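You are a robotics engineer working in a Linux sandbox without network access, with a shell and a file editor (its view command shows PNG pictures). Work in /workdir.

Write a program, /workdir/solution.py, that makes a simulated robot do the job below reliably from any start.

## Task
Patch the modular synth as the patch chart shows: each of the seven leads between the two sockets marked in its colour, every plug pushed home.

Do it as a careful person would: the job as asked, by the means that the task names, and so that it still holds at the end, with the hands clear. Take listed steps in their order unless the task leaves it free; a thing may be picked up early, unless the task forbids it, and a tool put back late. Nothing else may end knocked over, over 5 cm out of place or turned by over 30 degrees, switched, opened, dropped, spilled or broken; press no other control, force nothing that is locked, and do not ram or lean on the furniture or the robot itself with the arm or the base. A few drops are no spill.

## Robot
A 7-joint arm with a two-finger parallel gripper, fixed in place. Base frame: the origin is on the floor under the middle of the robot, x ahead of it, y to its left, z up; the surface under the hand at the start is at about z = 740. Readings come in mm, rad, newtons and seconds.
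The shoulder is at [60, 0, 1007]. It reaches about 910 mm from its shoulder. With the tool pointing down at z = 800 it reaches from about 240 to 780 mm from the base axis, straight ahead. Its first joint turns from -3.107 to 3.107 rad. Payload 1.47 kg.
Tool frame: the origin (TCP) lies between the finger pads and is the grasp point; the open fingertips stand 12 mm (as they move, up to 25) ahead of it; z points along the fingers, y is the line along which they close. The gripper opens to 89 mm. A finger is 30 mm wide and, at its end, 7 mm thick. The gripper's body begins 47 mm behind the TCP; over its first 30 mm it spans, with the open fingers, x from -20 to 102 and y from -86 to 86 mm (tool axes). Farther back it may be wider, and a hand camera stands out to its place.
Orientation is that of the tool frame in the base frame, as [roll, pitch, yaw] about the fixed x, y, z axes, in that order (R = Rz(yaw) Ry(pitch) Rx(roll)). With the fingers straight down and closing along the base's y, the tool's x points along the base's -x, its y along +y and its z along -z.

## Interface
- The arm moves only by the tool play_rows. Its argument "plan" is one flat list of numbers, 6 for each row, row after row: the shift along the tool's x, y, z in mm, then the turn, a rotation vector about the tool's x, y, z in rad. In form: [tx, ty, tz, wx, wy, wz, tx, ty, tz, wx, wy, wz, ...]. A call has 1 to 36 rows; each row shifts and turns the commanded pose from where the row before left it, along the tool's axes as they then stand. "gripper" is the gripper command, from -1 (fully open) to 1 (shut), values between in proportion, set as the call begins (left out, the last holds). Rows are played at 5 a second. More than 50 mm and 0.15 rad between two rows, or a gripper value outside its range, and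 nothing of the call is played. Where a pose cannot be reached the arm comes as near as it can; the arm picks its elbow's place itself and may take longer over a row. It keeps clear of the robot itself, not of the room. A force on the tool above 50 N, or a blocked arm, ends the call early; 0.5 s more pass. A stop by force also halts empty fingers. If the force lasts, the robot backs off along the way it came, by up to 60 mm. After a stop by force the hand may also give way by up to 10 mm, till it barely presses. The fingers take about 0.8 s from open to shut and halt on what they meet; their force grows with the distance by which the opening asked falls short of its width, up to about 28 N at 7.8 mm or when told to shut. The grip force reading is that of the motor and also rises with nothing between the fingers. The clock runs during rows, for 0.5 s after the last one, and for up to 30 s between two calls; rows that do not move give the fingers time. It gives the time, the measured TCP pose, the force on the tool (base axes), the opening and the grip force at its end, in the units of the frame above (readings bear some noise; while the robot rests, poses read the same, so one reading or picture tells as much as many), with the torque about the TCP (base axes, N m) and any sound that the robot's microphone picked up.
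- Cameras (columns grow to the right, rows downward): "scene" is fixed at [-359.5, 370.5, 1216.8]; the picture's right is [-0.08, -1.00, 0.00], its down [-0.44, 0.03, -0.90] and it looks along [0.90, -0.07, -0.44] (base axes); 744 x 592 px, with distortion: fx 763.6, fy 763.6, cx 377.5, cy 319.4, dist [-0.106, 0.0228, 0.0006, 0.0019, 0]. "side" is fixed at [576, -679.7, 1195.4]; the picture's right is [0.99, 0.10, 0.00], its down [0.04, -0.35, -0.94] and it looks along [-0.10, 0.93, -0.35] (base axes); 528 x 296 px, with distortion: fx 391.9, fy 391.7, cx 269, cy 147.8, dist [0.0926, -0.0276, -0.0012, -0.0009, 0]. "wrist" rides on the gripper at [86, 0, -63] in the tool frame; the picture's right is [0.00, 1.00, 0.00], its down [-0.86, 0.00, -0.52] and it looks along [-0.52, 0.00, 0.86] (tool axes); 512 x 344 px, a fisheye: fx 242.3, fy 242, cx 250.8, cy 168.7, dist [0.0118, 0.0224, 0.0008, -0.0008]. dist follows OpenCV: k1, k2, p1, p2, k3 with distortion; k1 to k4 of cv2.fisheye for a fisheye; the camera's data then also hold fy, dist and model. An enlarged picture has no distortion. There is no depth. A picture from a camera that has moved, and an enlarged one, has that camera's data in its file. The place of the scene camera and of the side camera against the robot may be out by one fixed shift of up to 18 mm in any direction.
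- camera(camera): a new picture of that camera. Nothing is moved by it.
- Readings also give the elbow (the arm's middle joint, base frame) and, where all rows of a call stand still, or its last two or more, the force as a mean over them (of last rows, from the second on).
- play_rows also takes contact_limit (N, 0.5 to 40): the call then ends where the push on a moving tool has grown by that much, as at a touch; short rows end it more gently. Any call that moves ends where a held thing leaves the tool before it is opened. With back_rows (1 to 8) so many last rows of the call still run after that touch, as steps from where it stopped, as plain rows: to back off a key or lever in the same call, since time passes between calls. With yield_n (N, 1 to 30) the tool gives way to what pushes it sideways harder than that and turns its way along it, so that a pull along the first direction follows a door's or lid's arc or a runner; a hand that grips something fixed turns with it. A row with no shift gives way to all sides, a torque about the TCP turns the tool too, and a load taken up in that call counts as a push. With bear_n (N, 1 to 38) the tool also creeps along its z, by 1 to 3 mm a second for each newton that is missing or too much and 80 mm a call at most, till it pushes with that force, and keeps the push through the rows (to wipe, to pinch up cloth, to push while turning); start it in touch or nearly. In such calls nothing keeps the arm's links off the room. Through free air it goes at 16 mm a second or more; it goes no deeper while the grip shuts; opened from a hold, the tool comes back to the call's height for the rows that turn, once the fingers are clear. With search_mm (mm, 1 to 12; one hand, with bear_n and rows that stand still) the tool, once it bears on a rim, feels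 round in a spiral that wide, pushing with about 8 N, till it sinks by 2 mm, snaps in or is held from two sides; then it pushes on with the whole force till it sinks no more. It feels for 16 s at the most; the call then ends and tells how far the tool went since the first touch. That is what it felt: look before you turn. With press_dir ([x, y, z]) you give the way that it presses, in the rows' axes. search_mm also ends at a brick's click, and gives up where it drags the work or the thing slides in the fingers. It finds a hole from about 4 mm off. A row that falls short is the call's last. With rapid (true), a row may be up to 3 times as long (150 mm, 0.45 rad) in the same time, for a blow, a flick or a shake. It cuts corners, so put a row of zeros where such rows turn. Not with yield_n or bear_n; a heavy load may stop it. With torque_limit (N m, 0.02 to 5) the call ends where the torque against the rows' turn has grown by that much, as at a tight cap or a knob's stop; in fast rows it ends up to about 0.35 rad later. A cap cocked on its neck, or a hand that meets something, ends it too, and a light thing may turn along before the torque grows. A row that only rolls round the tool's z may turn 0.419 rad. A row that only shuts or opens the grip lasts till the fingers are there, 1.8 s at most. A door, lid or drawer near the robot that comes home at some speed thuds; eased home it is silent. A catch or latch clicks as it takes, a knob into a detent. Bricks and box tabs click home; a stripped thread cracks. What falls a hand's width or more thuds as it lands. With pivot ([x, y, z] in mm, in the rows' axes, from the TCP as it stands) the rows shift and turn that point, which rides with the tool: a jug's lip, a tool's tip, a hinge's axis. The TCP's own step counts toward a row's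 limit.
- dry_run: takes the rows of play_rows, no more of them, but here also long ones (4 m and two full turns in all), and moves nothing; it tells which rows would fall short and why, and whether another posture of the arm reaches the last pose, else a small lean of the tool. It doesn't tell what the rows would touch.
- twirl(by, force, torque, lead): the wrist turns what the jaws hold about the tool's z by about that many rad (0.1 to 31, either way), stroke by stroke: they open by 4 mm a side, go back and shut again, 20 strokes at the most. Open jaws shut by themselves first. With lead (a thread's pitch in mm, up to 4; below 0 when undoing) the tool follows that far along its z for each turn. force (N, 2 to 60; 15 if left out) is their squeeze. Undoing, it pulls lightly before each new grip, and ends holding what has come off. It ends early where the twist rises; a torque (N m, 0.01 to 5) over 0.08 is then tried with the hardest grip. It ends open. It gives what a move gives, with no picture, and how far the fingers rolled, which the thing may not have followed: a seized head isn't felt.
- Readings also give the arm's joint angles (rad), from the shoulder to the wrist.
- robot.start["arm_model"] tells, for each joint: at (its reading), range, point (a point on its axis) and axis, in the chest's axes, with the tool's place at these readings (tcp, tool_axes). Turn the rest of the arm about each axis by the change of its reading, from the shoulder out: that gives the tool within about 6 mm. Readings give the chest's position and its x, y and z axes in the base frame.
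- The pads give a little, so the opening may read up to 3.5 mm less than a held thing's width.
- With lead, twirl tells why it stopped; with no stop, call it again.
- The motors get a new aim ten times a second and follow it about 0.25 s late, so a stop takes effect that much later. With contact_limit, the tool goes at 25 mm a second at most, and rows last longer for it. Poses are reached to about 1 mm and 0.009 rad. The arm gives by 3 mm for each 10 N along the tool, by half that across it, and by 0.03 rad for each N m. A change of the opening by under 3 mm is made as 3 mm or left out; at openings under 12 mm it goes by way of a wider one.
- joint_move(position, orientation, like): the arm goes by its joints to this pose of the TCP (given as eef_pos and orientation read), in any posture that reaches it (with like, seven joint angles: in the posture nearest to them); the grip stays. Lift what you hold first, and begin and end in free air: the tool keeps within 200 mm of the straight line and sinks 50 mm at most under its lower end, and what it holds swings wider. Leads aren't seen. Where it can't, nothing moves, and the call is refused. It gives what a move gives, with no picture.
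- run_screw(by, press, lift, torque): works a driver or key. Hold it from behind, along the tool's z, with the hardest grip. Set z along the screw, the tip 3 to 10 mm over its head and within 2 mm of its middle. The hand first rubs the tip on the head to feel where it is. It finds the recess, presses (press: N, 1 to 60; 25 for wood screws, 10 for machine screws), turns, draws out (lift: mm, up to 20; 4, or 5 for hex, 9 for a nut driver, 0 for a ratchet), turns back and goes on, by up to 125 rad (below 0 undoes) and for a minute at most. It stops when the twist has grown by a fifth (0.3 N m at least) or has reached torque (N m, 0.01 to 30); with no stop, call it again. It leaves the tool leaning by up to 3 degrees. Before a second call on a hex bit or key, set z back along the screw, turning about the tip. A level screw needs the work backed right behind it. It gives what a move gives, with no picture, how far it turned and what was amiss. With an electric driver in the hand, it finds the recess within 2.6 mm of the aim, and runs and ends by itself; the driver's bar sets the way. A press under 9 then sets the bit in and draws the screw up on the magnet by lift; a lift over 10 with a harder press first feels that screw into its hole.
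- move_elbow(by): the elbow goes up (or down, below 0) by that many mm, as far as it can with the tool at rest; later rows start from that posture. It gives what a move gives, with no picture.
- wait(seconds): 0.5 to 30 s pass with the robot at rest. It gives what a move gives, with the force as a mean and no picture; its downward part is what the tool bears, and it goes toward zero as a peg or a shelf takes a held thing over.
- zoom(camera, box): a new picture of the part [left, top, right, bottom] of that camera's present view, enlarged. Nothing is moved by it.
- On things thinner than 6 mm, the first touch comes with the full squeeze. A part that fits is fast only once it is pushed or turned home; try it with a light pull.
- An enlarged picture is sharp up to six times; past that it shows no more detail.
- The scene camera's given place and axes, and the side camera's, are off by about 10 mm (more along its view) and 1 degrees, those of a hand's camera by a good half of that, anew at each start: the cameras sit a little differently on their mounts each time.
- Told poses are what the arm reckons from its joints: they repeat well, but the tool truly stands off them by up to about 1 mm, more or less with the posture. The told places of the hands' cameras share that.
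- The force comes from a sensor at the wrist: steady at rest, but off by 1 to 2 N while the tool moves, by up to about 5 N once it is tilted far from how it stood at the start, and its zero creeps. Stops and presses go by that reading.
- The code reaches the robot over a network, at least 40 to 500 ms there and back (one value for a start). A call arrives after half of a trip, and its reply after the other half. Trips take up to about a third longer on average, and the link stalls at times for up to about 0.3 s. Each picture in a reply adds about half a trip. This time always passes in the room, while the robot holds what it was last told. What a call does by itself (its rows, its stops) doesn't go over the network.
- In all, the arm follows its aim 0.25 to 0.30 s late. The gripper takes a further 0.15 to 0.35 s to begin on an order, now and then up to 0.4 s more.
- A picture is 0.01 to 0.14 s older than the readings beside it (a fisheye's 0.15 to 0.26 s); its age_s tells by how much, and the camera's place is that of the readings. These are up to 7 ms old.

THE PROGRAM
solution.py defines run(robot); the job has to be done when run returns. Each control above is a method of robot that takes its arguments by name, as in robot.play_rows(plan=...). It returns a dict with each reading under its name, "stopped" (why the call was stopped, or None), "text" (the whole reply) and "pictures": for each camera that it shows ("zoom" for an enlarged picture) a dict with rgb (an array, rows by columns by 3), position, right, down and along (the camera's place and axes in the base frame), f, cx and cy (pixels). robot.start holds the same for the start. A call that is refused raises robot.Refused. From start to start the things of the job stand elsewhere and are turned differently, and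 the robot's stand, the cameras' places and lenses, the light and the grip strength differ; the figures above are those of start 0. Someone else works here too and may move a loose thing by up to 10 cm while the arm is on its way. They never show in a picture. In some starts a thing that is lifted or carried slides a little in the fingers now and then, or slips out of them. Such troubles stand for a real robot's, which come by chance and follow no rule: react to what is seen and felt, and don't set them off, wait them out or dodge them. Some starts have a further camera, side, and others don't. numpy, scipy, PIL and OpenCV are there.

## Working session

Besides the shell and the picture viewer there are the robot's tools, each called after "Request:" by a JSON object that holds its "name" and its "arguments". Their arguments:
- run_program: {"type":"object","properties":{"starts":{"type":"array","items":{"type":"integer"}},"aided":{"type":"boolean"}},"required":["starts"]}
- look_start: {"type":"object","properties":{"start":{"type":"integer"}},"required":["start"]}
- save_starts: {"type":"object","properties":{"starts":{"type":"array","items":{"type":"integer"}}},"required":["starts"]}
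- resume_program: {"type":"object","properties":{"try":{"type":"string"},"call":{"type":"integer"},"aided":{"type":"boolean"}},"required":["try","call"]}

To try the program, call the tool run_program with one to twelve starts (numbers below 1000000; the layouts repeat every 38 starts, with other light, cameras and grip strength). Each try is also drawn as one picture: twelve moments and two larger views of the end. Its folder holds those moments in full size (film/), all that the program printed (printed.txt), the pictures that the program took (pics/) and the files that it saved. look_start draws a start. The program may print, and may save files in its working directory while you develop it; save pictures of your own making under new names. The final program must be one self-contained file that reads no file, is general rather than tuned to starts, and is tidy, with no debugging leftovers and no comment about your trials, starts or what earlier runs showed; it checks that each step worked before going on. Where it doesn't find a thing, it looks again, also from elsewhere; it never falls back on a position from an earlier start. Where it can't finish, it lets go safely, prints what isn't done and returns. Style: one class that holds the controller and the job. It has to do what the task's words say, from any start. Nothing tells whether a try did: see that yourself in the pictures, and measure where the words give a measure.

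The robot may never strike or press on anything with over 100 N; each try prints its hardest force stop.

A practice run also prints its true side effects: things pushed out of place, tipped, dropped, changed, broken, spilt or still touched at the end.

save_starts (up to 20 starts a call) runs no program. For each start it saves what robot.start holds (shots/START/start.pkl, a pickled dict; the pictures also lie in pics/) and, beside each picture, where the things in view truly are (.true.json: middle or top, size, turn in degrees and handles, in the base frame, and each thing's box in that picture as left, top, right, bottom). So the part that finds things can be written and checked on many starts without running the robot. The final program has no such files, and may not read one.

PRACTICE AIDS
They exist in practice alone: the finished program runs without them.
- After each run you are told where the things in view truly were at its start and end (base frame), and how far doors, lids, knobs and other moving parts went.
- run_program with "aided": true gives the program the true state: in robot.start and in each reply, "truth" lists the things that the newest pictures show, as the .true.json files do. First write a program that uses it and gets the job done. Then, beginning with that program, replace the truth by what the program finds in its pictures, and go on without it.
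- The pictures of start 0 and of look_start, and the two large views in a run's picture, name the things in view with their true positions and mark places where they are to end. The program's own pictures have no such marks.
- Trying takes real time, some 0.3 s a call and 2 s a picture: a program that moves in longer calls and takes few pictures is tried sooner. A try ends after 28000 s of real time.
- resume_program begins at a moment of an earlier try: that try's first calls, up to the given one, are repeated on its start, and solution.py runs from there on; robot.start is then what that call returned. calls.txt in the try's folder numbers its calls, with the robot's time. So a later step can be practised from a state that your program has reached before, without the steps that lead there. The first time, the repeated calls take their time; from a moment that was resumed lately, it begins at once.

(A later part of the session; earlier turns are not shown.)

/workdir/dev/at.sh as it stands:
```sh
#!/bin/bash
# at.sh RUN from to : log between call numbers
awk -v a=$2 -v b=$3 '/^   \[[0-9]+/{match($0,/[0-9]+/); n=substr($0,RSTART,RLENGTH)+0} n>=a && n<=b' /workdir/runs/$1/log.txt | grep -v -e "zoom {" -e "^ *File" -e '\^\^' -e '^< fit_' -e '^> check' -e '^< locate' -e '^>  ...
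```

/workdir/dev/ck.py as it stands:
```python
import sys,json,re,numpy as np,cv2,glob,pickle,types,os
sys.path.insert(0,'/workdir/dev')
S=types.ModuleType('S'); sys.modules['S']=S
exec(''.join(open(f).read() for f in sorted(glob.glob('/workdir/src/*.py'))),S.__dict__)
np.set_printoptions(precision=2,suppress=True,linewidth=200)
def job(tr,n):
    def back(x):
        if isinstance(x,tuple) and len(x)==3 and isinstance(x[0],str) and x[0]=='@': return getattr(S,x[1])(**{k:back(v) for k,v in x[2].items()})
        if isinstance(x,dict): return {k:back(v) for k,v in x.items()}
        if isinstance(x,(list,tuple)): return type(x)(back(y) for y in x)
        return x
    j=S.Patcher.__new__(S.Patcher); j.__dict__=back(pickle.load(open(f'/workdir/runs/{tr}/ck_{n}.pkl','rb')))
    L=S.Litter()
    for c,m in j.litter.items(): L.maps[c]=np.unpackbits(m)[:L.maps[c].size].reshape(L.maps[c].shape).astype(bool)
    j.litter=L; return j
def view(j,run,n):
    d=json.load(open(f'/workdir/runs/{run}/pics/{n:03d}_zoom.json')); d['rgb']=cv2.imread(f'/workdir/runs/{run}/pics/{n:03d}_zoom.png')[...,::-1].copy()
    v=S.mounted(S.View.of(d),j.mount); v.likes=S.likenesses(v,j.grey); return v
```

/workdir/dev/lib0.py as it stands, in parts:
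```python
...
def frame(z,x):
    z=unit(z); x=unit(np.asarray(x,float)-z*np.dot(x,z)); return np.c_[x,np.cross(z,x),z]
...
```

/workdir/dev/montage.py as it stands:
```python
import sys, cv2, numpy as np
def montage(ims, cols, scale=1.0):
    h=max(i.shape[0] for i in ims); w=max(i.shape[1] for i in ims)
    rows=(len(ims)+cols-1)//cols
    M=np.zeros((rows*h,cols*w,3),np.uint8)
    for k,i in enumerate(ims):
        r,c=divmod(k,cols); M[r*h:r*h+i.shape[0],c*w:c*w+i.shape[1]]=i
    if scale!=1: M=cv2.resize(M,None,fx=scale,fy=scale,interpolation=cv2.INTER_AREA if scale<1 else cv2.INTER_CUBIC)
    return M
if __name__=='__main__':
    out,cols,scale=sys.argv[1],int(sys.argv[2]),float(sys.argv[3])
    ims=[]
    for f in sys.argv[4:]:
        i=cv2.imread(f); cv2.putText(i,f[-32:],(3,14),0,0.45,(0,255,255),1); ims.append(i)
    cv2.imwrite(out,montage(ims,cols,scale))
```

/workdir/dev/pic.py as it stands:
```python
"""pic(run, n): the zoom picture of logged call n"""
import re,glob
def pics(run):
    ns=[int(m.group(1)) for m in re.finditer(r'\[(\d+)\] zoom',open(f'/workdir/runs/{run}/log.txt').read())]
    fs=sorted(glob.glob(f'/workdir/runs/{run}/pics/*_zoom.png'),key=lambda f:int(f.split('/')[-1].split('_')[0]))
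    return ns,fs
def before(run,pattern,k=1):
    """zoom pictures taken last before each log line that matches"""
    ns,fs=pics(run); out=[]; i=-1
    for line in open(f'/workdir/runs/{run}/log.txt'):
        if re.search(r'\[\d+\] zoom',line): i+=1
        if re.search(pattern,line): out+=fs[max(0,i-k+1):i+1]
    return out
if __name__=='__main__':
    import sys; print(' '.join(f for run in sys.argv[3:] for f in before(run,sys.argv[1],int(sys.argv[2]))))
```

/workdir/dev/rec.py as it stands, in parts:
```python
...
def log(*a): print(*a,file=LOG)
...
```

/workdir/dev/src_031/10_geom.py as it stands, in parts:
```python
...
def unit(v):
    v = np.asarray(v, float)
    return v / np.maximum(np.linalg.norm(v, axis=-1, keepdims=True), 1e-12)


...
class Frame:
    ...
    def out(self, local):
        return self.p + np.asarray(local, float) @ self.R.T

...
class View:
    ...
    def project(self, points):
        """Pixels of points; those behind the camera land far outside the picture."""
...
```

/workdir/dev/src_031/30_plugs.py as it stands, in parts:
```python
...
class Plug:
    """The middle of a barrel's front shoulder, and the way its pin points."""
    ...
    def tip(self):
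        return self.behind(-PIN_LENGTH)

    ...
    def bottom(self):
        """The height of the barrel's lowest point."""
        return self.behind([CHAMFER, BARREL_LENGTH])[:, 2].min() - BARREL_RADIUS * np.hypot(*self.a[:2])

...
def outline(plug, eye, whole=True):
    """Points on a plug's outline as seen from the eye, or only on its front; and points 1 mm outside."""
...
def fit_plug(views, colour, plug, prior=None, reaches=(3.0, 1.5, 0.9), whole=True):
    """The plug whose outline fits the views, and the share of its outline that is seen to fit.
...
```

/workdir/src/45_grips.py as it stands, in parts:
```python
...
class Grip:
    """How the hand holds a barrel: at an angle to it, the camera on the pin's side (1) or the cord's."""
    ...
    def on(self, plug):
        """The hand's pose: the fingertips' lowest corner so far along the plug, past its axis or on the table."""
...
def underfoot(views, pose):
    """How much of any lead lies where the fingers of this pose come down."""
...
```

View /workdir/dev/out/m.png

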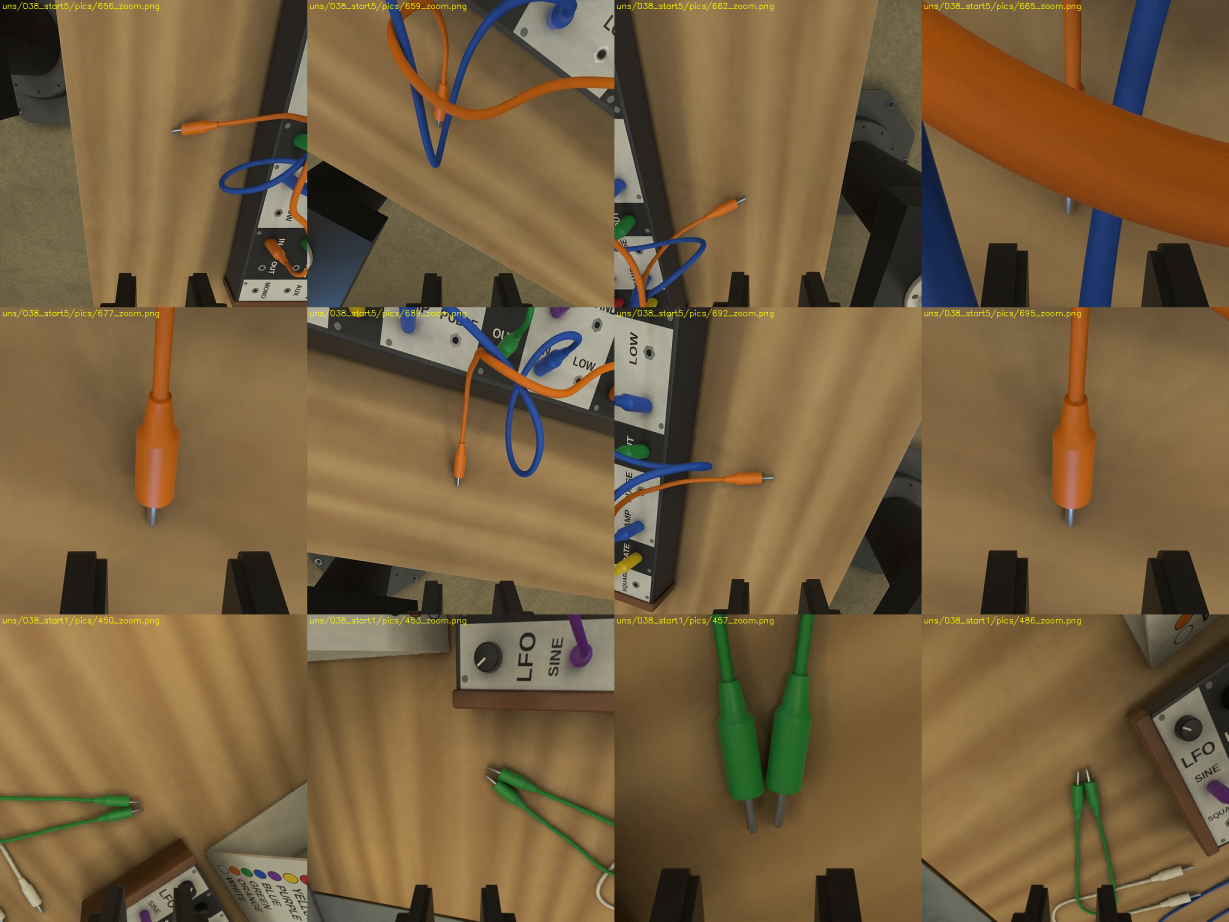

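```bash
cd /workdir; ls runs/038_start5 | grep -v -e jpg -e pkl; ls runs/038_start5/film; cd dev; cat > t23.py <<'EOF'
from ck import *
from montage import montage
j=job('038_start5',539); run='038_start5'; c='orange'
V={n:view(j,run,n) for n in (656,662,671,674,677,689,692,695) if os.path.exists(f'/workdir/runs/{run}/pics/{n}_zoom.png')}
print(list(V))
g=S.Plug(np.array([355.,-132.9,747.7]),S.unit([-0.81,-0.21,-0.54]))
ims=[]
for ns in ((656,662),(671,674),(689,692),(656,662,671,674,677,689,692,695)):
    vs=[V[n] for n in ns]
    for az in (-0.1,-0.28,-0.54):
        g=S.Plug(np.array([355.,-132.9,746]),S.unit([-0.81,-0.21,az/np.sqrt(1-az*az)*0.837]))
        p,sh=S.fit_plug(vs,c,g); print(ns,az,p,round(sh,2),'tip',p.tip[2].round(1),'bottom',p.bottom.round(1))
for n,v in V.items():
    im=v.rgb[...,::-1].copy(); pts=v.project(S.outline(p,v.frame.p)[0]); cx=v.project(p.middle).astype(int)
    r=int(32*v.focal[0]/np.linalg.norm(p.p-v.frame.p)); k=300/(2*r)
    M=np.array([[k,0,-k*(cx[0]-r)],[0,k,-k*(cx[1]-r)]]); im=cv2.warpAffine(im,M,(300,300),flags=cv2.INTER_CUBIC)
    for q in np.vstack([pts,v.project(p.tip)]): cv2.circle(im,tuple((M@np.r_[q,1]).round().astype(int)),1,(255,255,0),-1)
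    ims.append(im); print(n,S.unit(v.frame.p-p.p))
cv2.imwrite('out/m.png',montage(ims,4,1))
EOF
python3 t23.py
```

```text
calls.txt
ck
film
film.png
log.txt
pics
printed.txt
solution.py
00_0s.png
01_37s.png
02_75s.png
03_113s.png
04_162s.png
05_230s.png
06_352s.png
07_487s.png
08_631s.png
09_737s.png
10_860s.png
11_980s.png
[656, 662, 671, 674, 677, 689, 692, 695]
(656, 662) -0.1 Plug(p=array([ 355.  , -134.37,  746.75]), a=array([-0.87, -0.21, -0.44])) 0.97 tip 740.6 bottom 742.1
(656, 662) -0.28 Plug(p=array([ 355.45, -134.23,  746.91]), a=array([-0.82, -0.22, -0.53])) 1.0 tip 739.4 bottom 742.6
(656, 662) -0.54 Plug(p=array([ 355.58, -134.21,  746.63]), a=array([-0.81, -0.21, -0.55])) 1.0 tip 738.9 bottom 742.4
(671, 674) -0.1 Plug(p=array([ 354.58, -134.26,  748.09]), a=array([-0.84, -0.22, -0.49])) 0.97 tip 741.3 bottom 743.6
(671, 674) -0.28 Plug(p=array([ 354.71, -134.27,  747.47]), a=array([-0.82, -0.22, -0.53])) 0.97 tip 740.0 bottom 743.1
(671, 674) -0.54 Plug(p=array([ 354.66, -134.32,  746.95]), a=array([-0.81, -0.21, -0.55])) 0.97 tip 739.3 bottom 742.7
(689, 692) -0.1 Plug(p=array([ 355.04, -134.21,  745.19]), a=array([-0.85, -0.22, -0.48])) 1.0 tip 738.5 bottom 740.6
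(689, 692) -0.28 Plug(p=array([ 355.06, -134.21,  744.95]), a=array([-0.85, -0.21, -0.49])) 1.0 tip 738.1 bottom 740.4
(689, 692) -0.54 Plug(p=array([ 355.08, -134.22,  744.76]), a=array([-0.84, -0.21, -0.5 ])) 1.0 tip 737.8 bottom 740.3
(656, 662, 671, 674, 677, 689, 692, 695) -0.1 Plug(p=array([ 355.01, -134.04,  748.32]), a=array([-0.85, -0.21, -0.49])) 0.94 tip 741.5 bottom 743.8
(656, 662, 671, 674, 677, 689, 692, 695) -0.28 Plug(p=array([ 355.22, -134.03,  747.98]), a=array([-0.83, -0.21, -0.52])) 0.95 tip 740.7 bottom 743.6
(656, 662, 671, 674, 677, 689, 692, 695) -0.54 Plug(p=array([ 355.31, -134.06,  747.66]), a=array([-0.82, -0.21, -0.54])) 0.95 tip 740.2 bottom 743.3
656 [-0.14  0.15  0.98]
662 [-0.08 -0.4   0.91]
671 [0.11 0.18 0.98]
674 [ 0.07 -0.34  0.94]
677 [0.25 0.12 0.96]
689 [0.04 0.18 0.98]
692 [-0.14 -0.19  0.97]
695 [0.32 0.12 0.94]
```

View /workdir/dev/out/m.png

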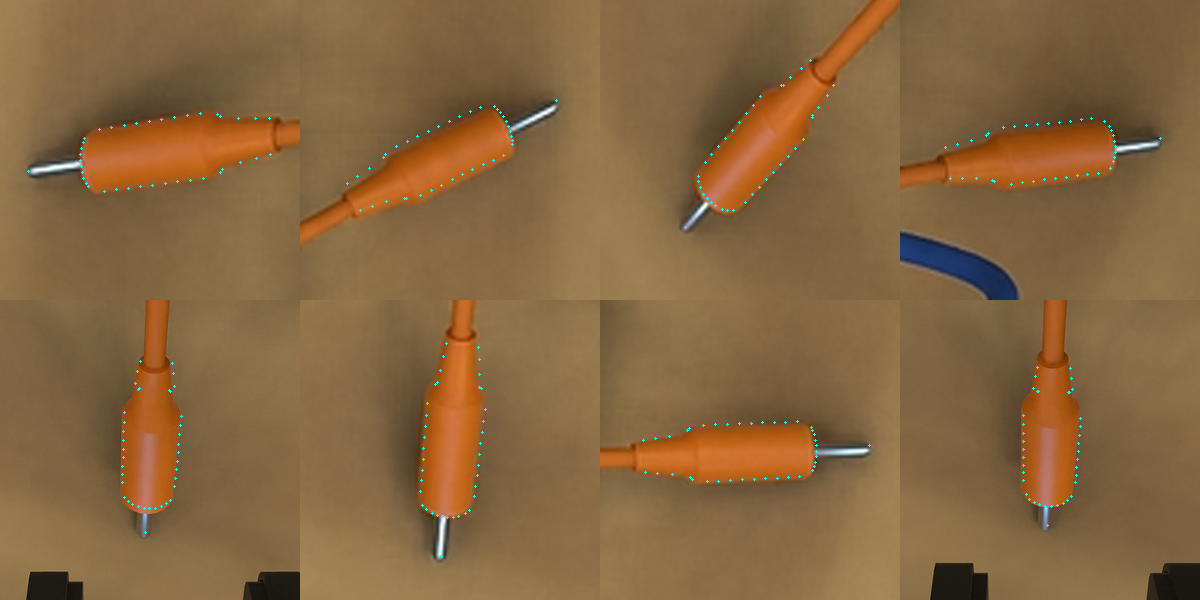

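```bash
cd /workdir/dev; cat > gs.py <<'EOF'
import re,sys,glob,numpy as np
def vec(s): return np.array(re.findall(r'-?\d+\.?\d*',s),float)
rows=[]
for pat in sys.argv[1:]:
  for run in sorted(glob.glob(f'/workdir/runs/{pat}*')):
    L=open(run+'/log.txt').read().splitlines(); cur=None; n=0
    for i,l in enumerate(L):
        m=re.match(r'   \[(\d+)',l)
        if m: n=int(m.group(1))
        if l.startswith('> grasp'):
            v=vec(l[l.index('Plug'):]); cur=dict(run=run.split('/')[-1][:3]+'/'+run.split('start')[1],n=n,c=l.split()[2][:3],pz=v[2],az=v[5],grip=v[6:],w=None,held=[],fail=''); rows.append(cur)
        elif cur is None: continue
        elif l.startswith('> close_on'): cur['w']=float(re.search(r'w=([\d.]+)',L[i+1]).group(1)); v=vec(l[l.index('Plug'):]); cur['h0']=v[:6]
        elif l.startswith('< check_held'): v=vec(l[l.index('Plug'):]); cur['held'].append(v)
        elif l.startswith('< fit_rims'): cur.setdefault('pl',[]).append(float(re.findall(r'[\d.]+',l)[-1]))
        elif l.startswith('! plug_in'): cur['fail']=l[18:60]; cur=None
        elif l.startswith('< push_home'): cur['fail']='ok' if 'True' in l else 'unseated'
ang=lambda v: np.degrees(np.arccos(v[5]))
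for r in sorted(rows,key=lambda r:r['az']):
    if r['az']<-0.12 or r['fail']!='ok':
        print(r['run'],r['n'],r['c'],f"z {r['pz']:.0f} az {r['az']:.2f}",r['grip'].astype(int),r['w'],*( [f"exp {ang(r['h0']):.0f} ({r['h0'][0]:.0f},{r['h0'][2]:.0f}) got"] if 'h0' in r else []),*[f'{ang(v):.0f}({v[0]:.0f},{v[2]:.0f})' for v in r['held'][:1]+r['held'][2:4]],r.get('pl',[''])[0],r['fail'])
print(len(rows))
EOF
python3 gs.py 038
```

```text
038/1 261 red z 802 az -0.98 [75 -1 28  0] 10.3 exp 75 (-13,28) got 74(-13,28) 74(-13,28) 74(-13,28) 1.95 ok
038/2 249 pur z 754 az -0.83 [60  1 15 15] 10.5 exp 60 (0,29) got  
038/14 361 yel z 752 az -0.72 [ 68  -1  28 -60] 10.5 exp 68 (-13,32) got 66(-13,32) 67(-13,32) 68(-13,32) 1.47 the yellow plug did not find its socket
038/4 293 yel z 751 az -0.69 [75 -1 28  0] 11.2 exp 75 (-13,28) got 68(-14,30) 68(-13,29) 68(-13,29) 1.29 ok
038/1 360 yel z 749 az -0.65 [75 -1 28  0] 10.3 exp 75 (-13,28) got 70(-14,29) 70(-14,30) 70(-14,30) 1.32 ok
038/4 196 red z 750 az -0.65 [ 79  -1  28 -35] 10.3 exp 79 (-13,26) got 77(-15,27) 77(-14,25) 77(-13,25) 1.45 ok
038/8 441 yel z 752 az -0.65 [75 -1 28 15] 10.5 exp 75 (-13,28) got 75(-12,28) 76(-12,28) 76(-12,28) 1.38 ok
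038/14 610 gre z 749 az -0.63 [ 75  -1  28 -15] 10.5 exp 75 (-13,28) got 66(-14,30) 66(-15,31) 65(-15,31) 1.14 ok
038/14 204 red z 749 az -0.62 [ 75  -1  28 -15] 11.1 exp 75 (-13,28) got 73(-15,28) 74(-15,28) 73(-15,29) 1.33 ok
038/5 302 yel z 748 az -0.62 [ 75  -1  28 -15] 11.2 exp 75 (-13,28) got 66(-15,31) 66(-14,30) 66(-14,30) 1.21 ok
038/5 201 red z 749 az -0.58 [75 -1 28  0] 10.8 exp 75 (-13,28) got 74(-14,28) 74(-13,28) 74(-13,28) 1.26 ok
038/5 403 gre z 748 az -0.57 [75 -1 28  0] 10.4 exp 75 (-13,28) got 74(-14,28) 74(-13,28) 74(-13,28) 1.0 ok
038/1 216 red z 745 az -0.56 [75 -1 28  0] 10.6 exp 75 (-13,28) got 73(-15,29) 74(-15,29) 73(-15,29) 1.3 the plug did not stay in its socket
038/8 761 ora z 748 az -0.55 [75 -1 28  0] 10.8 exp 75 (-13,28) got 75(-13,28) 75(-13,28) 74(-12,28) 1.31 ok
038/14 912 whi z 745 az -0.54 [75 -1 28  0] 10.8 exp 75 (-13,28) got 73(-13,28) 73(-12,28) 72(-12,28) 1.15 ok
038/5 605 ora z 748 az -0.54 [ 75  -1  28 -15] None  the orange plug is not where it was
038/5 617 ora z 745 az -0.54 [75 -1 28  0] 0.0 exp 75 (-13,28) got  the fingers did not close on the orange pl
038/1 120 pur z 747 az -0.53 [75 -1 28  0] 10.6 exp 75 (-13,28) got 74(-14,29) 74(-15,29) 73(-15,30) 1.19 ok
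038/14 502 yel z 745 az -0.53 [75 -1 28  0] 10.8 exp 75 (-13,28) got 74(-13,28) 73(-12,27) 74(-12,27) 1.36 ok
038/14 101 pur z 748 az -0.52 [ 75  -1  28 -15] 10.5 exp 75 (-13,28) got 73(-14,28) 73(-14,28) 73(-14,28) 0.82 ok
038/4 97 pur z 749 az -0.52 [ 75  -1  28 -15] 10.8 exp 75 (-13,28) got 69(-13,30) 69(-12,29) 70(-12,29) 1.24 ok
038/8 332 red z 748 az -0.52 [75 -1 28  0] 10.5 exp 75 (-13,28) got 73(-14,28) 73(-13,28) 73(-13,27) 1.19 ok
038/8 662 blu z 747 az -0.52 [75 -1 28 15] 10.8 exp 75 (-13,28) got 74(-15,28) 74(-14,28) 74(-14,28) 1.24 ok
038/1 405 gre z 757 az -0.50 [68 -1 28  0] None  the green plug is not where it was
038/5 97 pur z 748 az -0.49 [ 75  -1  28 -15] 10.8 exp 75 (-13,28) got 73(-13,28) 73(-11,28) 74(-12,28) 0.95 ok
038/5 503 blu z 745 az -0.48 [75 -1 28  0] 10.4 exp 75 (-13,28) got 73(-13,28) 73(-12,28) 73(-13,28) 1.04 ok
038/5 634 ora z 745 az -0.48 [75 -1 28  0] 0.0 exp 75 (-13,28) got  the fingers did not close on the orange pl
038/8 97 pur z 748 az -0.47 [ 75  -1  28 -15] 10.8 exp 75 (-13,28) got 74(-14,28) 74(-13,28) 73(-13,28) 1.14 ok
038/4 399 gre z 745 az -0.45 [75 -1 28  0] 10.8 exp 75 (-13,28) got 71(-15,29) 71(-14,28) 71(-14,28) 1.18 ok
038/12 119 pur z 745 az -0.44 [75 -1 28 35] 10.9 exp 75 (-13,28) got 73(-13,29) 64(-16,31) 64(-15,31) 0.86 stopped in row 2: the arm was blocked (arm
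038/14 809 ora z 745 az -0.42 [ 75  -1  28 -15] 10.5 exp 75 (-13,28) got 74(-13,28) 74(-13,29) 73(-13,29) 1.3 ok
038/4 499 blu z 745 az -0.40 [75 -1 28  0] 10.3 exp 75 (-13,28) got 65(-16,30) 65(-15,30) 65(-15,30) 1.29 ok
038/4 602 ora z 745 az -0.40 [75 -1 28  0] 10.8 exp 75 (-13,28) got 65(-14,30) 65(-14,30) 65(-14,30) 1.39 ok
038/2 191 pur z 745 az -0.39 [ 75  -1  28 -15] 10.8 exp 75 (-13,28) got 74(-13,28) 74(-13,28) 74(-13,28) 1.03 the plug did not stay in its socket
038/8 561 gre z 745 az -0.37 [75 -1 28  0] 10.5 exp 75 (-13,28) got 77(-14,27) 77(-13,27) 77(-13,27) 1.19 ok
038/14 708 blu z 750 az -0.35 [75 -1 28 35] 10.8 exp 75 (-13,28) got 72(-13,29) 73(-13,29) 73(-14,29) 1.31 ok
038/2 271 pur z 748 az -0.35 [75 -1 28 15] 10.5 exp 75 (-13,28) got 74(-14,28) 74(-14,29) 74(-14,29) 1.21 the plug did not stay in its socket
038/14 316 yel z 746 az -0.25 [68 -1 28  0] 10.5 exp 61 (-13,28) got 65(-17,26) 66(-17,26) 55(-17,27) 0.92 the plug did not stay in its socket
038/8 866 whi z 745 az -0.13 [75 -1 28  0] 10.5 exp 72 (-14,25) got 70(-14,26) 71(-13,26) 71(-13,26) 1.06 ok
038/12 228 pur z 745 az -0.06 [75 -1 28  8] None  the fingers met something beside the purpl
038/12 243 pur z 745 az -0.03 [68 -1 28  8] None  the fingers met something beside the purpl
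038/8 146 red z 745 az -0.01 [75 -1 28  0] 9.9 exp 76 (-13,28) got 74(-13,28) 74(-13,28) 75(-13,28) 0.96 the red plug did not find its socket
038/1 42 pur z 745 az 0.00 [105  -1   4   0] 9.9 exp 105 (-18,20) got  
038/1 418 gre z 745 az 0.00 [75 -1 28 -8] 0.0 exp 76 (-13,30) got  the fingers did not close on the green plu
038/1 436 gre z 745 az -0.00 [75 -1 28  8] 0.0 exp 78 (-12,31) got  the fingers did not close on the green plu
038/2 41 pur z 746 az 0.01 [75 -1 28  0] 10.0 exp 76 (-13,27) got 74(-13,27) 75(-13,28) 75(-13,27) 1.21 stopped in row 3: the arm was blocked (for
79
```

```bash
cd /workdir; python3 - <<'EOF'
import re,glob
for run in sorted(glob.glob('runs/038_*')):
    L=open(run+'/log.txt').read().splitlines(); out=[]; cur=None
    for l in L:
        if l.startswith('> push_home'): cur=re.sub(r'\D','',l.split()[2])+':'; pz=float(re.findall(r'[\d.]+',l)[4])
        elif cur and 'bear_n' in l:
            z=float(re.search(r'p=\[([^]]*)\]',l).group(1).split(',')[2]); last=f"{re.search(r'bear_n.: (\d+)',l).group(1)}N z{z-pz:.1f} w{re.search(r'w=([\d.]+)',l).group(1)}{' S' if 'snap' in l else ''}"
        elif cur and l.startswith('< push_home'): out.append(cur+last+('' if 'True' in l else ' FALSE')); cur=None
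    print(run[-8:],' | '.join(out))
    print('    sounds',[ (re.search(r'\[(\d+)',l).group(1),re.findall(r'pop|thud|click|crack',l)) for l in L if l.startswith('   [') and re.search(r'pop|thud|click|crack',l)])
EOF
python3 dev/montage.py dev/out/m.png 3 0.7 $(ls runs/038_start1/d_*.jpg | head -9)
```

```text
8_start1 15:30N z42.3 w7.2 S | 10:30N z41.5 w7.2 S | 11:22N z42.0 w7.2 S | 12:38N z41.2 w7.2 S | 14:38N z40.4 w7.2 S | 01:22N z45.2 w6.8 S
    sounds []
_start12 15:22N z46.9 w6.4 S
    sounds []
_start14 15:22N z46.0 w6.3 S | 10:14N z45.4 w6.9 S | 11:22N z45.1 w6.9 S | 12:22N z45.5 w7.2 S | 14:22N z44.1 w6.9 S | 01:30N z43.0 w7.2 S | 17:22N z45.6 w6.9 S | 04:22N z45.0 w6.9 S | 05:30N z44.4 w6.9 S | 02:14N z48.6 w6.3 S | 07:14N z47.4 w6.3 S | 06:30N z42.8 w7.2 S | 08:22N z46.4 w6.9 S | 09:22N z45.5 w6.9 S
    sounds [('353', ['thud'])]
8_start2 15:30N z42.9 w7.2 S
    sounds []
8_start4 15:22N z45.8 w6.8 S | 10:22N z46.6 w6.8 S | 11:38N z42.0 w7.2 S | 12:14N z47.8 w6.5 S | 14:22N z43.5 w7.2 S | 01:14N z48.0 w6.8 S | 04:30N z43.2 w7.2 S | 17:22N z44.6 w7.2 S | 05:22N z46.3 w6.8 S | 02:22N z45.7 w6.8 S | 07:30N z44.5 w6.8 S | 06:22N z46.8 w6.8 S | 08:22N z46.4 w6.8 S | 09:30N z43.7 w7.2 S
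    sounds []
8_start5 15:14N z48.6 w6.0 S | 10:14N z47.1 w6.4 S | 11:14N z46.8 w6.4 S | 12:22N z44.8 w6.8 S | 14:14N z47.9 w6.4 S | 01:14N z47.5 w6.8 S | 04:22N z46.0 w6.4 S | 17:14N z47.8 w6.4 S | 05:14N z48.4 w6.0 S | 02:22N z46.2 w6.8 S | 07:14N z47.0 w6.4 S
    sounds []
8_start6 
    sounds []
8_start8 15:14N z48.1 w6.5 S | 10:14N z47.2 w6.8 S | 11:30N z42.0 w7.1 S | 12:14N z47.4 w6.5 S | 14:14N z46.2 w6.5 S | 01:14N z47.9 w6.5 S | 04:30N z41.8 w7.1 S | 17:14N z45.4 w6.8 S | 05:22N z45.4 w6.5 S | 02:22N z46.6 w6.5 S | 06:14N z47.3 w6.5 S | 07:22N z45.4 w6.8 S | 08:14N z48.2 w6.5 S | 09:14N z47.2 w6.5 S
    sounds []
```

View /workdir/dev/out/m.png

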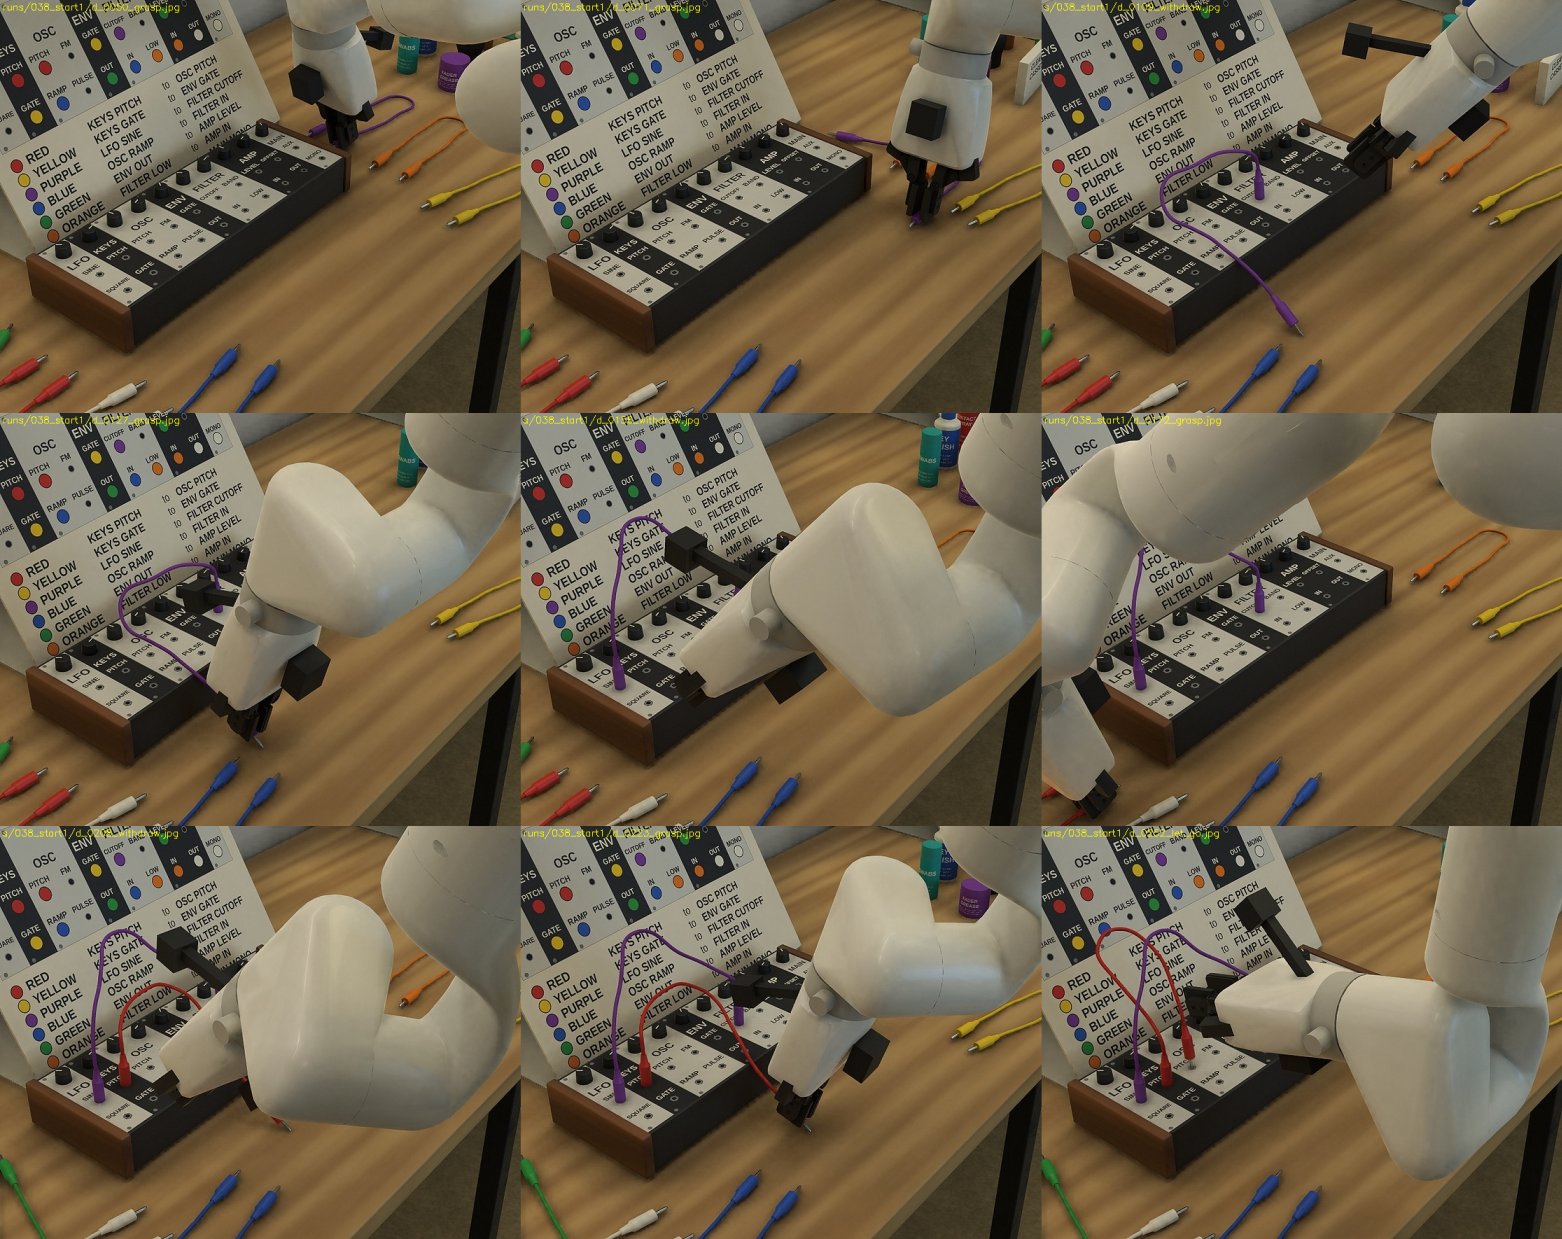

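```bash
cd /workdir; dev/at.sh 038_start1 232 252; grep -E "^   \[(24[0-9]) " runs/038_start1/log.txt | grep -c zoom; cd dev; python3 - <<'EOF'
from pic import *
import subprocess
ns,fs=pics('038_start1'); sel=[f for n,f in zip(ns,fs) if 232<=n<=266]
print([n for n in ns if 232<=n<=266])
subprocess.run(['python3','montage.py','out/m.png','4','0.6']+sel[:8])
EOF
```

```text
 [232] r 3 p=[513.7 385.2 839.3] F=[0.0 0.1 0.6] w=10.6 
> find_socket [1,2]
< find_socket [530.79 401.87 792.92]
< check_held True held Plug([-15.21 -0.83 29.11],[-0.96 -0.02 0.28])
 [235] r 3 p=[512.5 385.7 831.1] F=[0.0 0.1 0.1] w=10.6 
 [236] r 3 p=[513.8 384.4 831.1] F=[0.1 0.0 0.1] w=10.6 
 [237] r 3 p=[512.7 385.3 830.6] F=[0.3 0.2 0.0] w=10.6 
 [238] r 8 {lim: 3.0} p=[513.5 385.6 822.1] F=[0.0 0.3 0.7] w=10.6 
 [239] r 6 {lim: 8} p=[513.6 386.2 818.9] F=[0.4 1.5 4.4] w=10.3 
< check_held True held Plug([-15.04 -0.95 29.2 ],[-0.96 -0.02 0.29])
< set_in [530.79 401.87 792.92]
> push_home [1,2] [530.79 401.87 792.92] 0.78
 [241] r 3 {g: 0.6} p=[513.6 386.2 819.0] F=[-0.1 0.4 0.5] w=18.2 
 [242] r 3 p=[518.7 391.5 842.8] F=[0.3 -0.3 0.1] w=18.2 
 [243] r 3 p=[519.8 391.4 844.2] F=[0.0 0.3 0.2] w=18.2 
 [244] r 3 p=[518.6 392.7 844.8] F=[0.0 -0.4 0.0] w=18.2 
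 [245] r 2 {g: 1.0} p=[518.6 392.8 844.8] F=[-0.2 -0.3 0.2] w=10.3 
 [246] r 3 {g: 0.6} p=[518.6 392.8 844.8] F=[-0.1 -0.5 0.1] w=18.2 
 [247] r 3 p=[519.6 391.2 848.2] F=[-0.3 0.1 -0.1] w=18.2 
 [248] r 3 p=[518.6 392.5 847.2] F=[0.2 0.1 0.2] w=18.2 
 [249] r 2 {g: 1.0} p=[518.6 392.8 848.1] F=[0.1 -0.1 0.5] w=0.0 
! push_home Failed: the plug did not stay in its socket
! plug_in Failed: the plug did not stay in its socket
> let_go red
> release
 [250] r 3 {g: 0.51} p=[518.6 392.8 848.1] F=[0.1 0.1 0.3] w=22.0 
 [251] r 2 p=[497.6 372.6 895.0] F=[0.1 -0.1 0.3] w=22.0 
> plug_in red
> take red
> locate red
> plugs_near red [534.62 406.84 740. ]
0
[233, 234, 240, 252, 256, 259, 263]
```

View /workdir/dev/out/m.png

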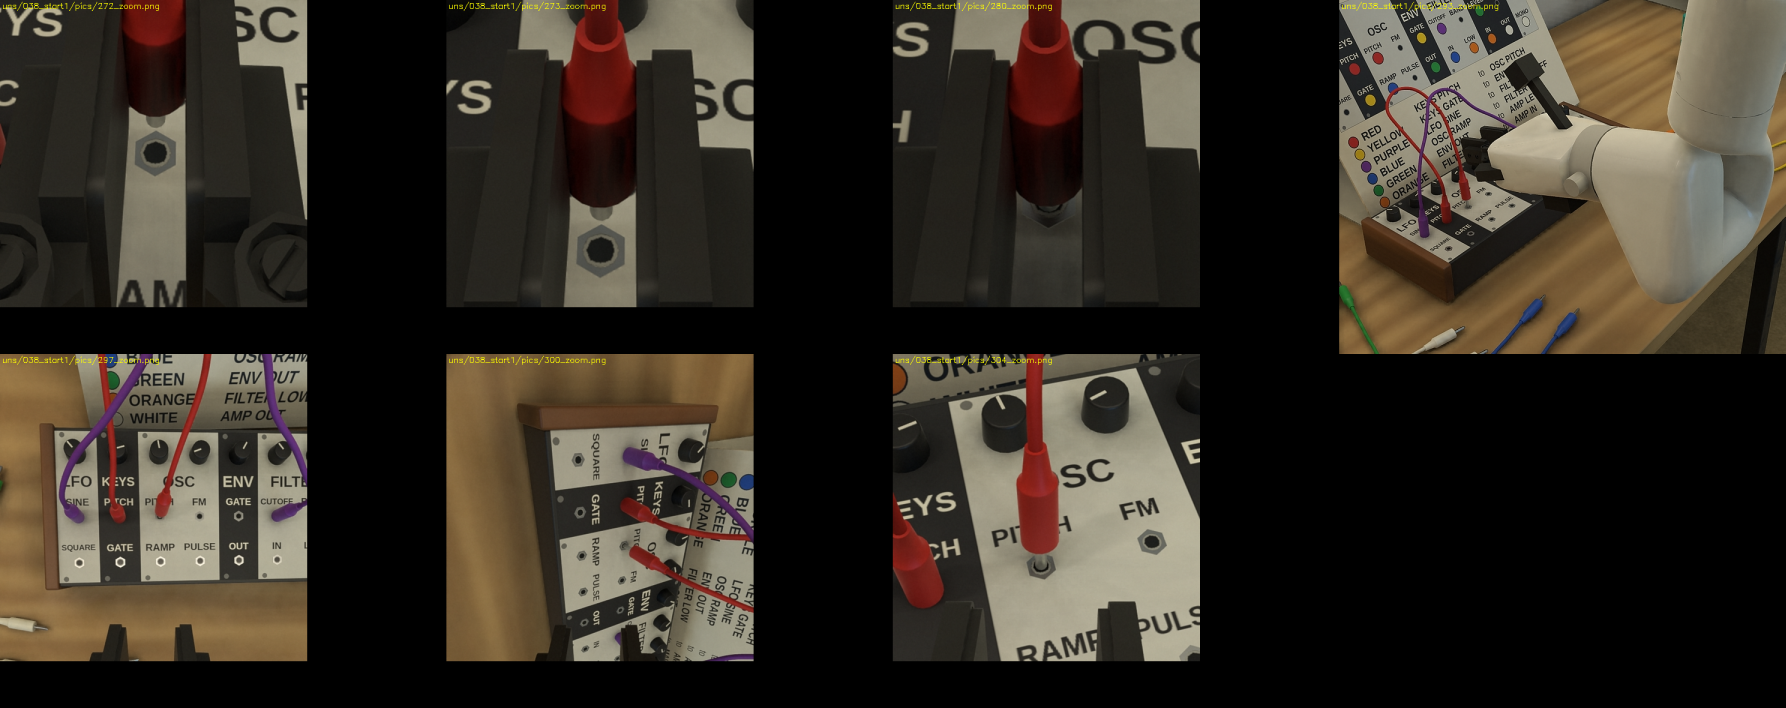

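```bash
cd /workdir/dev; cat > t24.py <<'EOF'
from ck import *
from pic import pics
def vec(s): return np.array(re.findall(r'-?\d+\.?\d*',s),float)
res=[]
for run in sorted(glob.glob('/workdir/runs/038_*')):
    run=run.split('/')[-1]; cks=glob.glob(f'/workdir/runs/{run}/ck_*.pkl')
    if not cks: continue
    j=job(run,int(re.findall(r'\d+',cks[0].split('/')[-1])[0])); ns,fs=pics(run); i=-1; cur=None
    for l in open(f'/workdir/runs/{run}/log.txt'):
        if re.search(r'\[\d+\] zoom',l): i+=1
        if l.startswith('< draw_near'):
            v=vec(l); plug=S.Plug(v[:3],S.unit(v[3:6])); g=S.Grip(np.radians(v[6]),int(v[7]),v[8],np.radians(v[9]))
            vs=[view(j,run,int(f.split('/')[-1][:-9])) for f in fs[i-1:i+1]]
            cur=[S.underfoot(vs,g.on(plug)),run,ns[i],round(v[5],2),'ok']; res.append(cur)
        if l.startswith('! grasp'): cur[-1]=l[15:60].strip()
for r in sorted(res,key=lambda r:-r[0])[:22]: print(round(r[0],2),*r[1:])
EOF
python3 t24.py
```

```text
2.22 038_start1 259 -0.98 ok
0.93 038_start12 242 -0.03 the fingers met something beside the purple
0.91 038_start8 40 -0.06 ok
0.9 038_start12 227 -0.06 the fingers met something beside the purple
0.77 038_start1 435 -0.0 the fingers did not close on the green plug'
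0.41 038_start1 416 0.0 the fingers did not close on the green plug'
0.3 038_start14 315 -0.25 ok
0.04 038_start1 404 -0.5 the green plug is not where it was
0.03 038_start8 661 -0.52 ok
0.0 038_start1 41 0.0 ok
0.0 038_start1 62 -0.01 ok
0.0 038_start1 118 -0.53 ok
0.0 038_start1 163 -0.0 ok
0.0 038_start1 215 -0.56 ok
0.0 038_start1 306 0.0 ok
0.0 038_start1 358 -0.65 ok
0.0 038_start12 43 -0.0 ok
0.0 038_start12 117 -0.44 ok
0.0 038_start14 40 -0.0 ok
0.0 038_start14 100 -0.52 ok
0.0 038_start14 148 -0.0 ok
0.0 038_start14 203 -0.62 ok
```

```bash
cd /workdir; wc -l src/*.py; ls dev runs | head -150
```

```text
   67 src/00_head.py
  145 src/10_geom.py
  121 src/15_arm.py
  156 src/20_synth.py
   58 src/25_chart.py
  272 src/30_plugs.py
  138 src/40_room.py
  104 src/45_grips.py
  265 src/60_job.py
   82 src/62_find.py
  214 src/64_take.py
  156 src/66_plug.py
   32 src/68_main.py
 1810 total
dev:
_sol.py
at.sh
cal12.pkl
ck.py
coarse.pkl
col.py
data.py
e1.py
e10.py
e11.py
e12.py
e13.py
e14.py
e2.py
e3.py
e4.py
e5.py
e6.py
e7.py
e8.py
e9.py
ed.py
geo.py
gs.py
hi.sh
kin.py
lib0.py
load.py
mk.py
montage.py
out
pic.py
pk.py
pk2.py
rec.py
show.sh
src_031
src_swivel
t1.py
t10.py
t11.py
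t12.py
t13.py
t14.py
t15.py
t16.py
t17.py
t18.py
t19.py
t2.py
t20.py
t21.py
t22.py
t23.py
t24.py
t3.py
t4.py
t5.py
t6.py
t7.py
t8.py
t9.py
t_cal.py
t_ch.py
t_ch0.py
t_coarse.py
t_col.py
t_gr.py
t_held.py
t_held2.py
t_kin.py
t_pl.py
t_pl2.py
t_pl3.py
t_pl4.py

runs:
003_start0
004_start0
005_start0
006_start0
007_start0
008_start0
009_start0
010_start0
011_start0
012_start0
012_start1
012_start12
012_start9
013_start1
013_start12
013_start13
013_start16
013_start19
013_start22
013_start23
013_start24
013_start27
013_start5
013_start8
013_start9
014_start0
015_start0
016_start0
017_start0
018_start0
019_start0
020_start0
020_start1
020_start5
020_start8
021_start0
022_start0
022_start1
022_start5
022_start8
023_start0
023_start1
023_start5
023_start8
024_start1
025_start0
025_start1
025_start5
025_start8
026_start0
026_start1
026_start5
026_start8
027_start0
027_start1
027_start5
027_start8
028_start0
028_start8
029_start0
030_start0
030_start1
030_start12
030_start8
031_start0
031_start1
031_start12
031_start14
031_start2
031_start3
031_start5
031_start8
```

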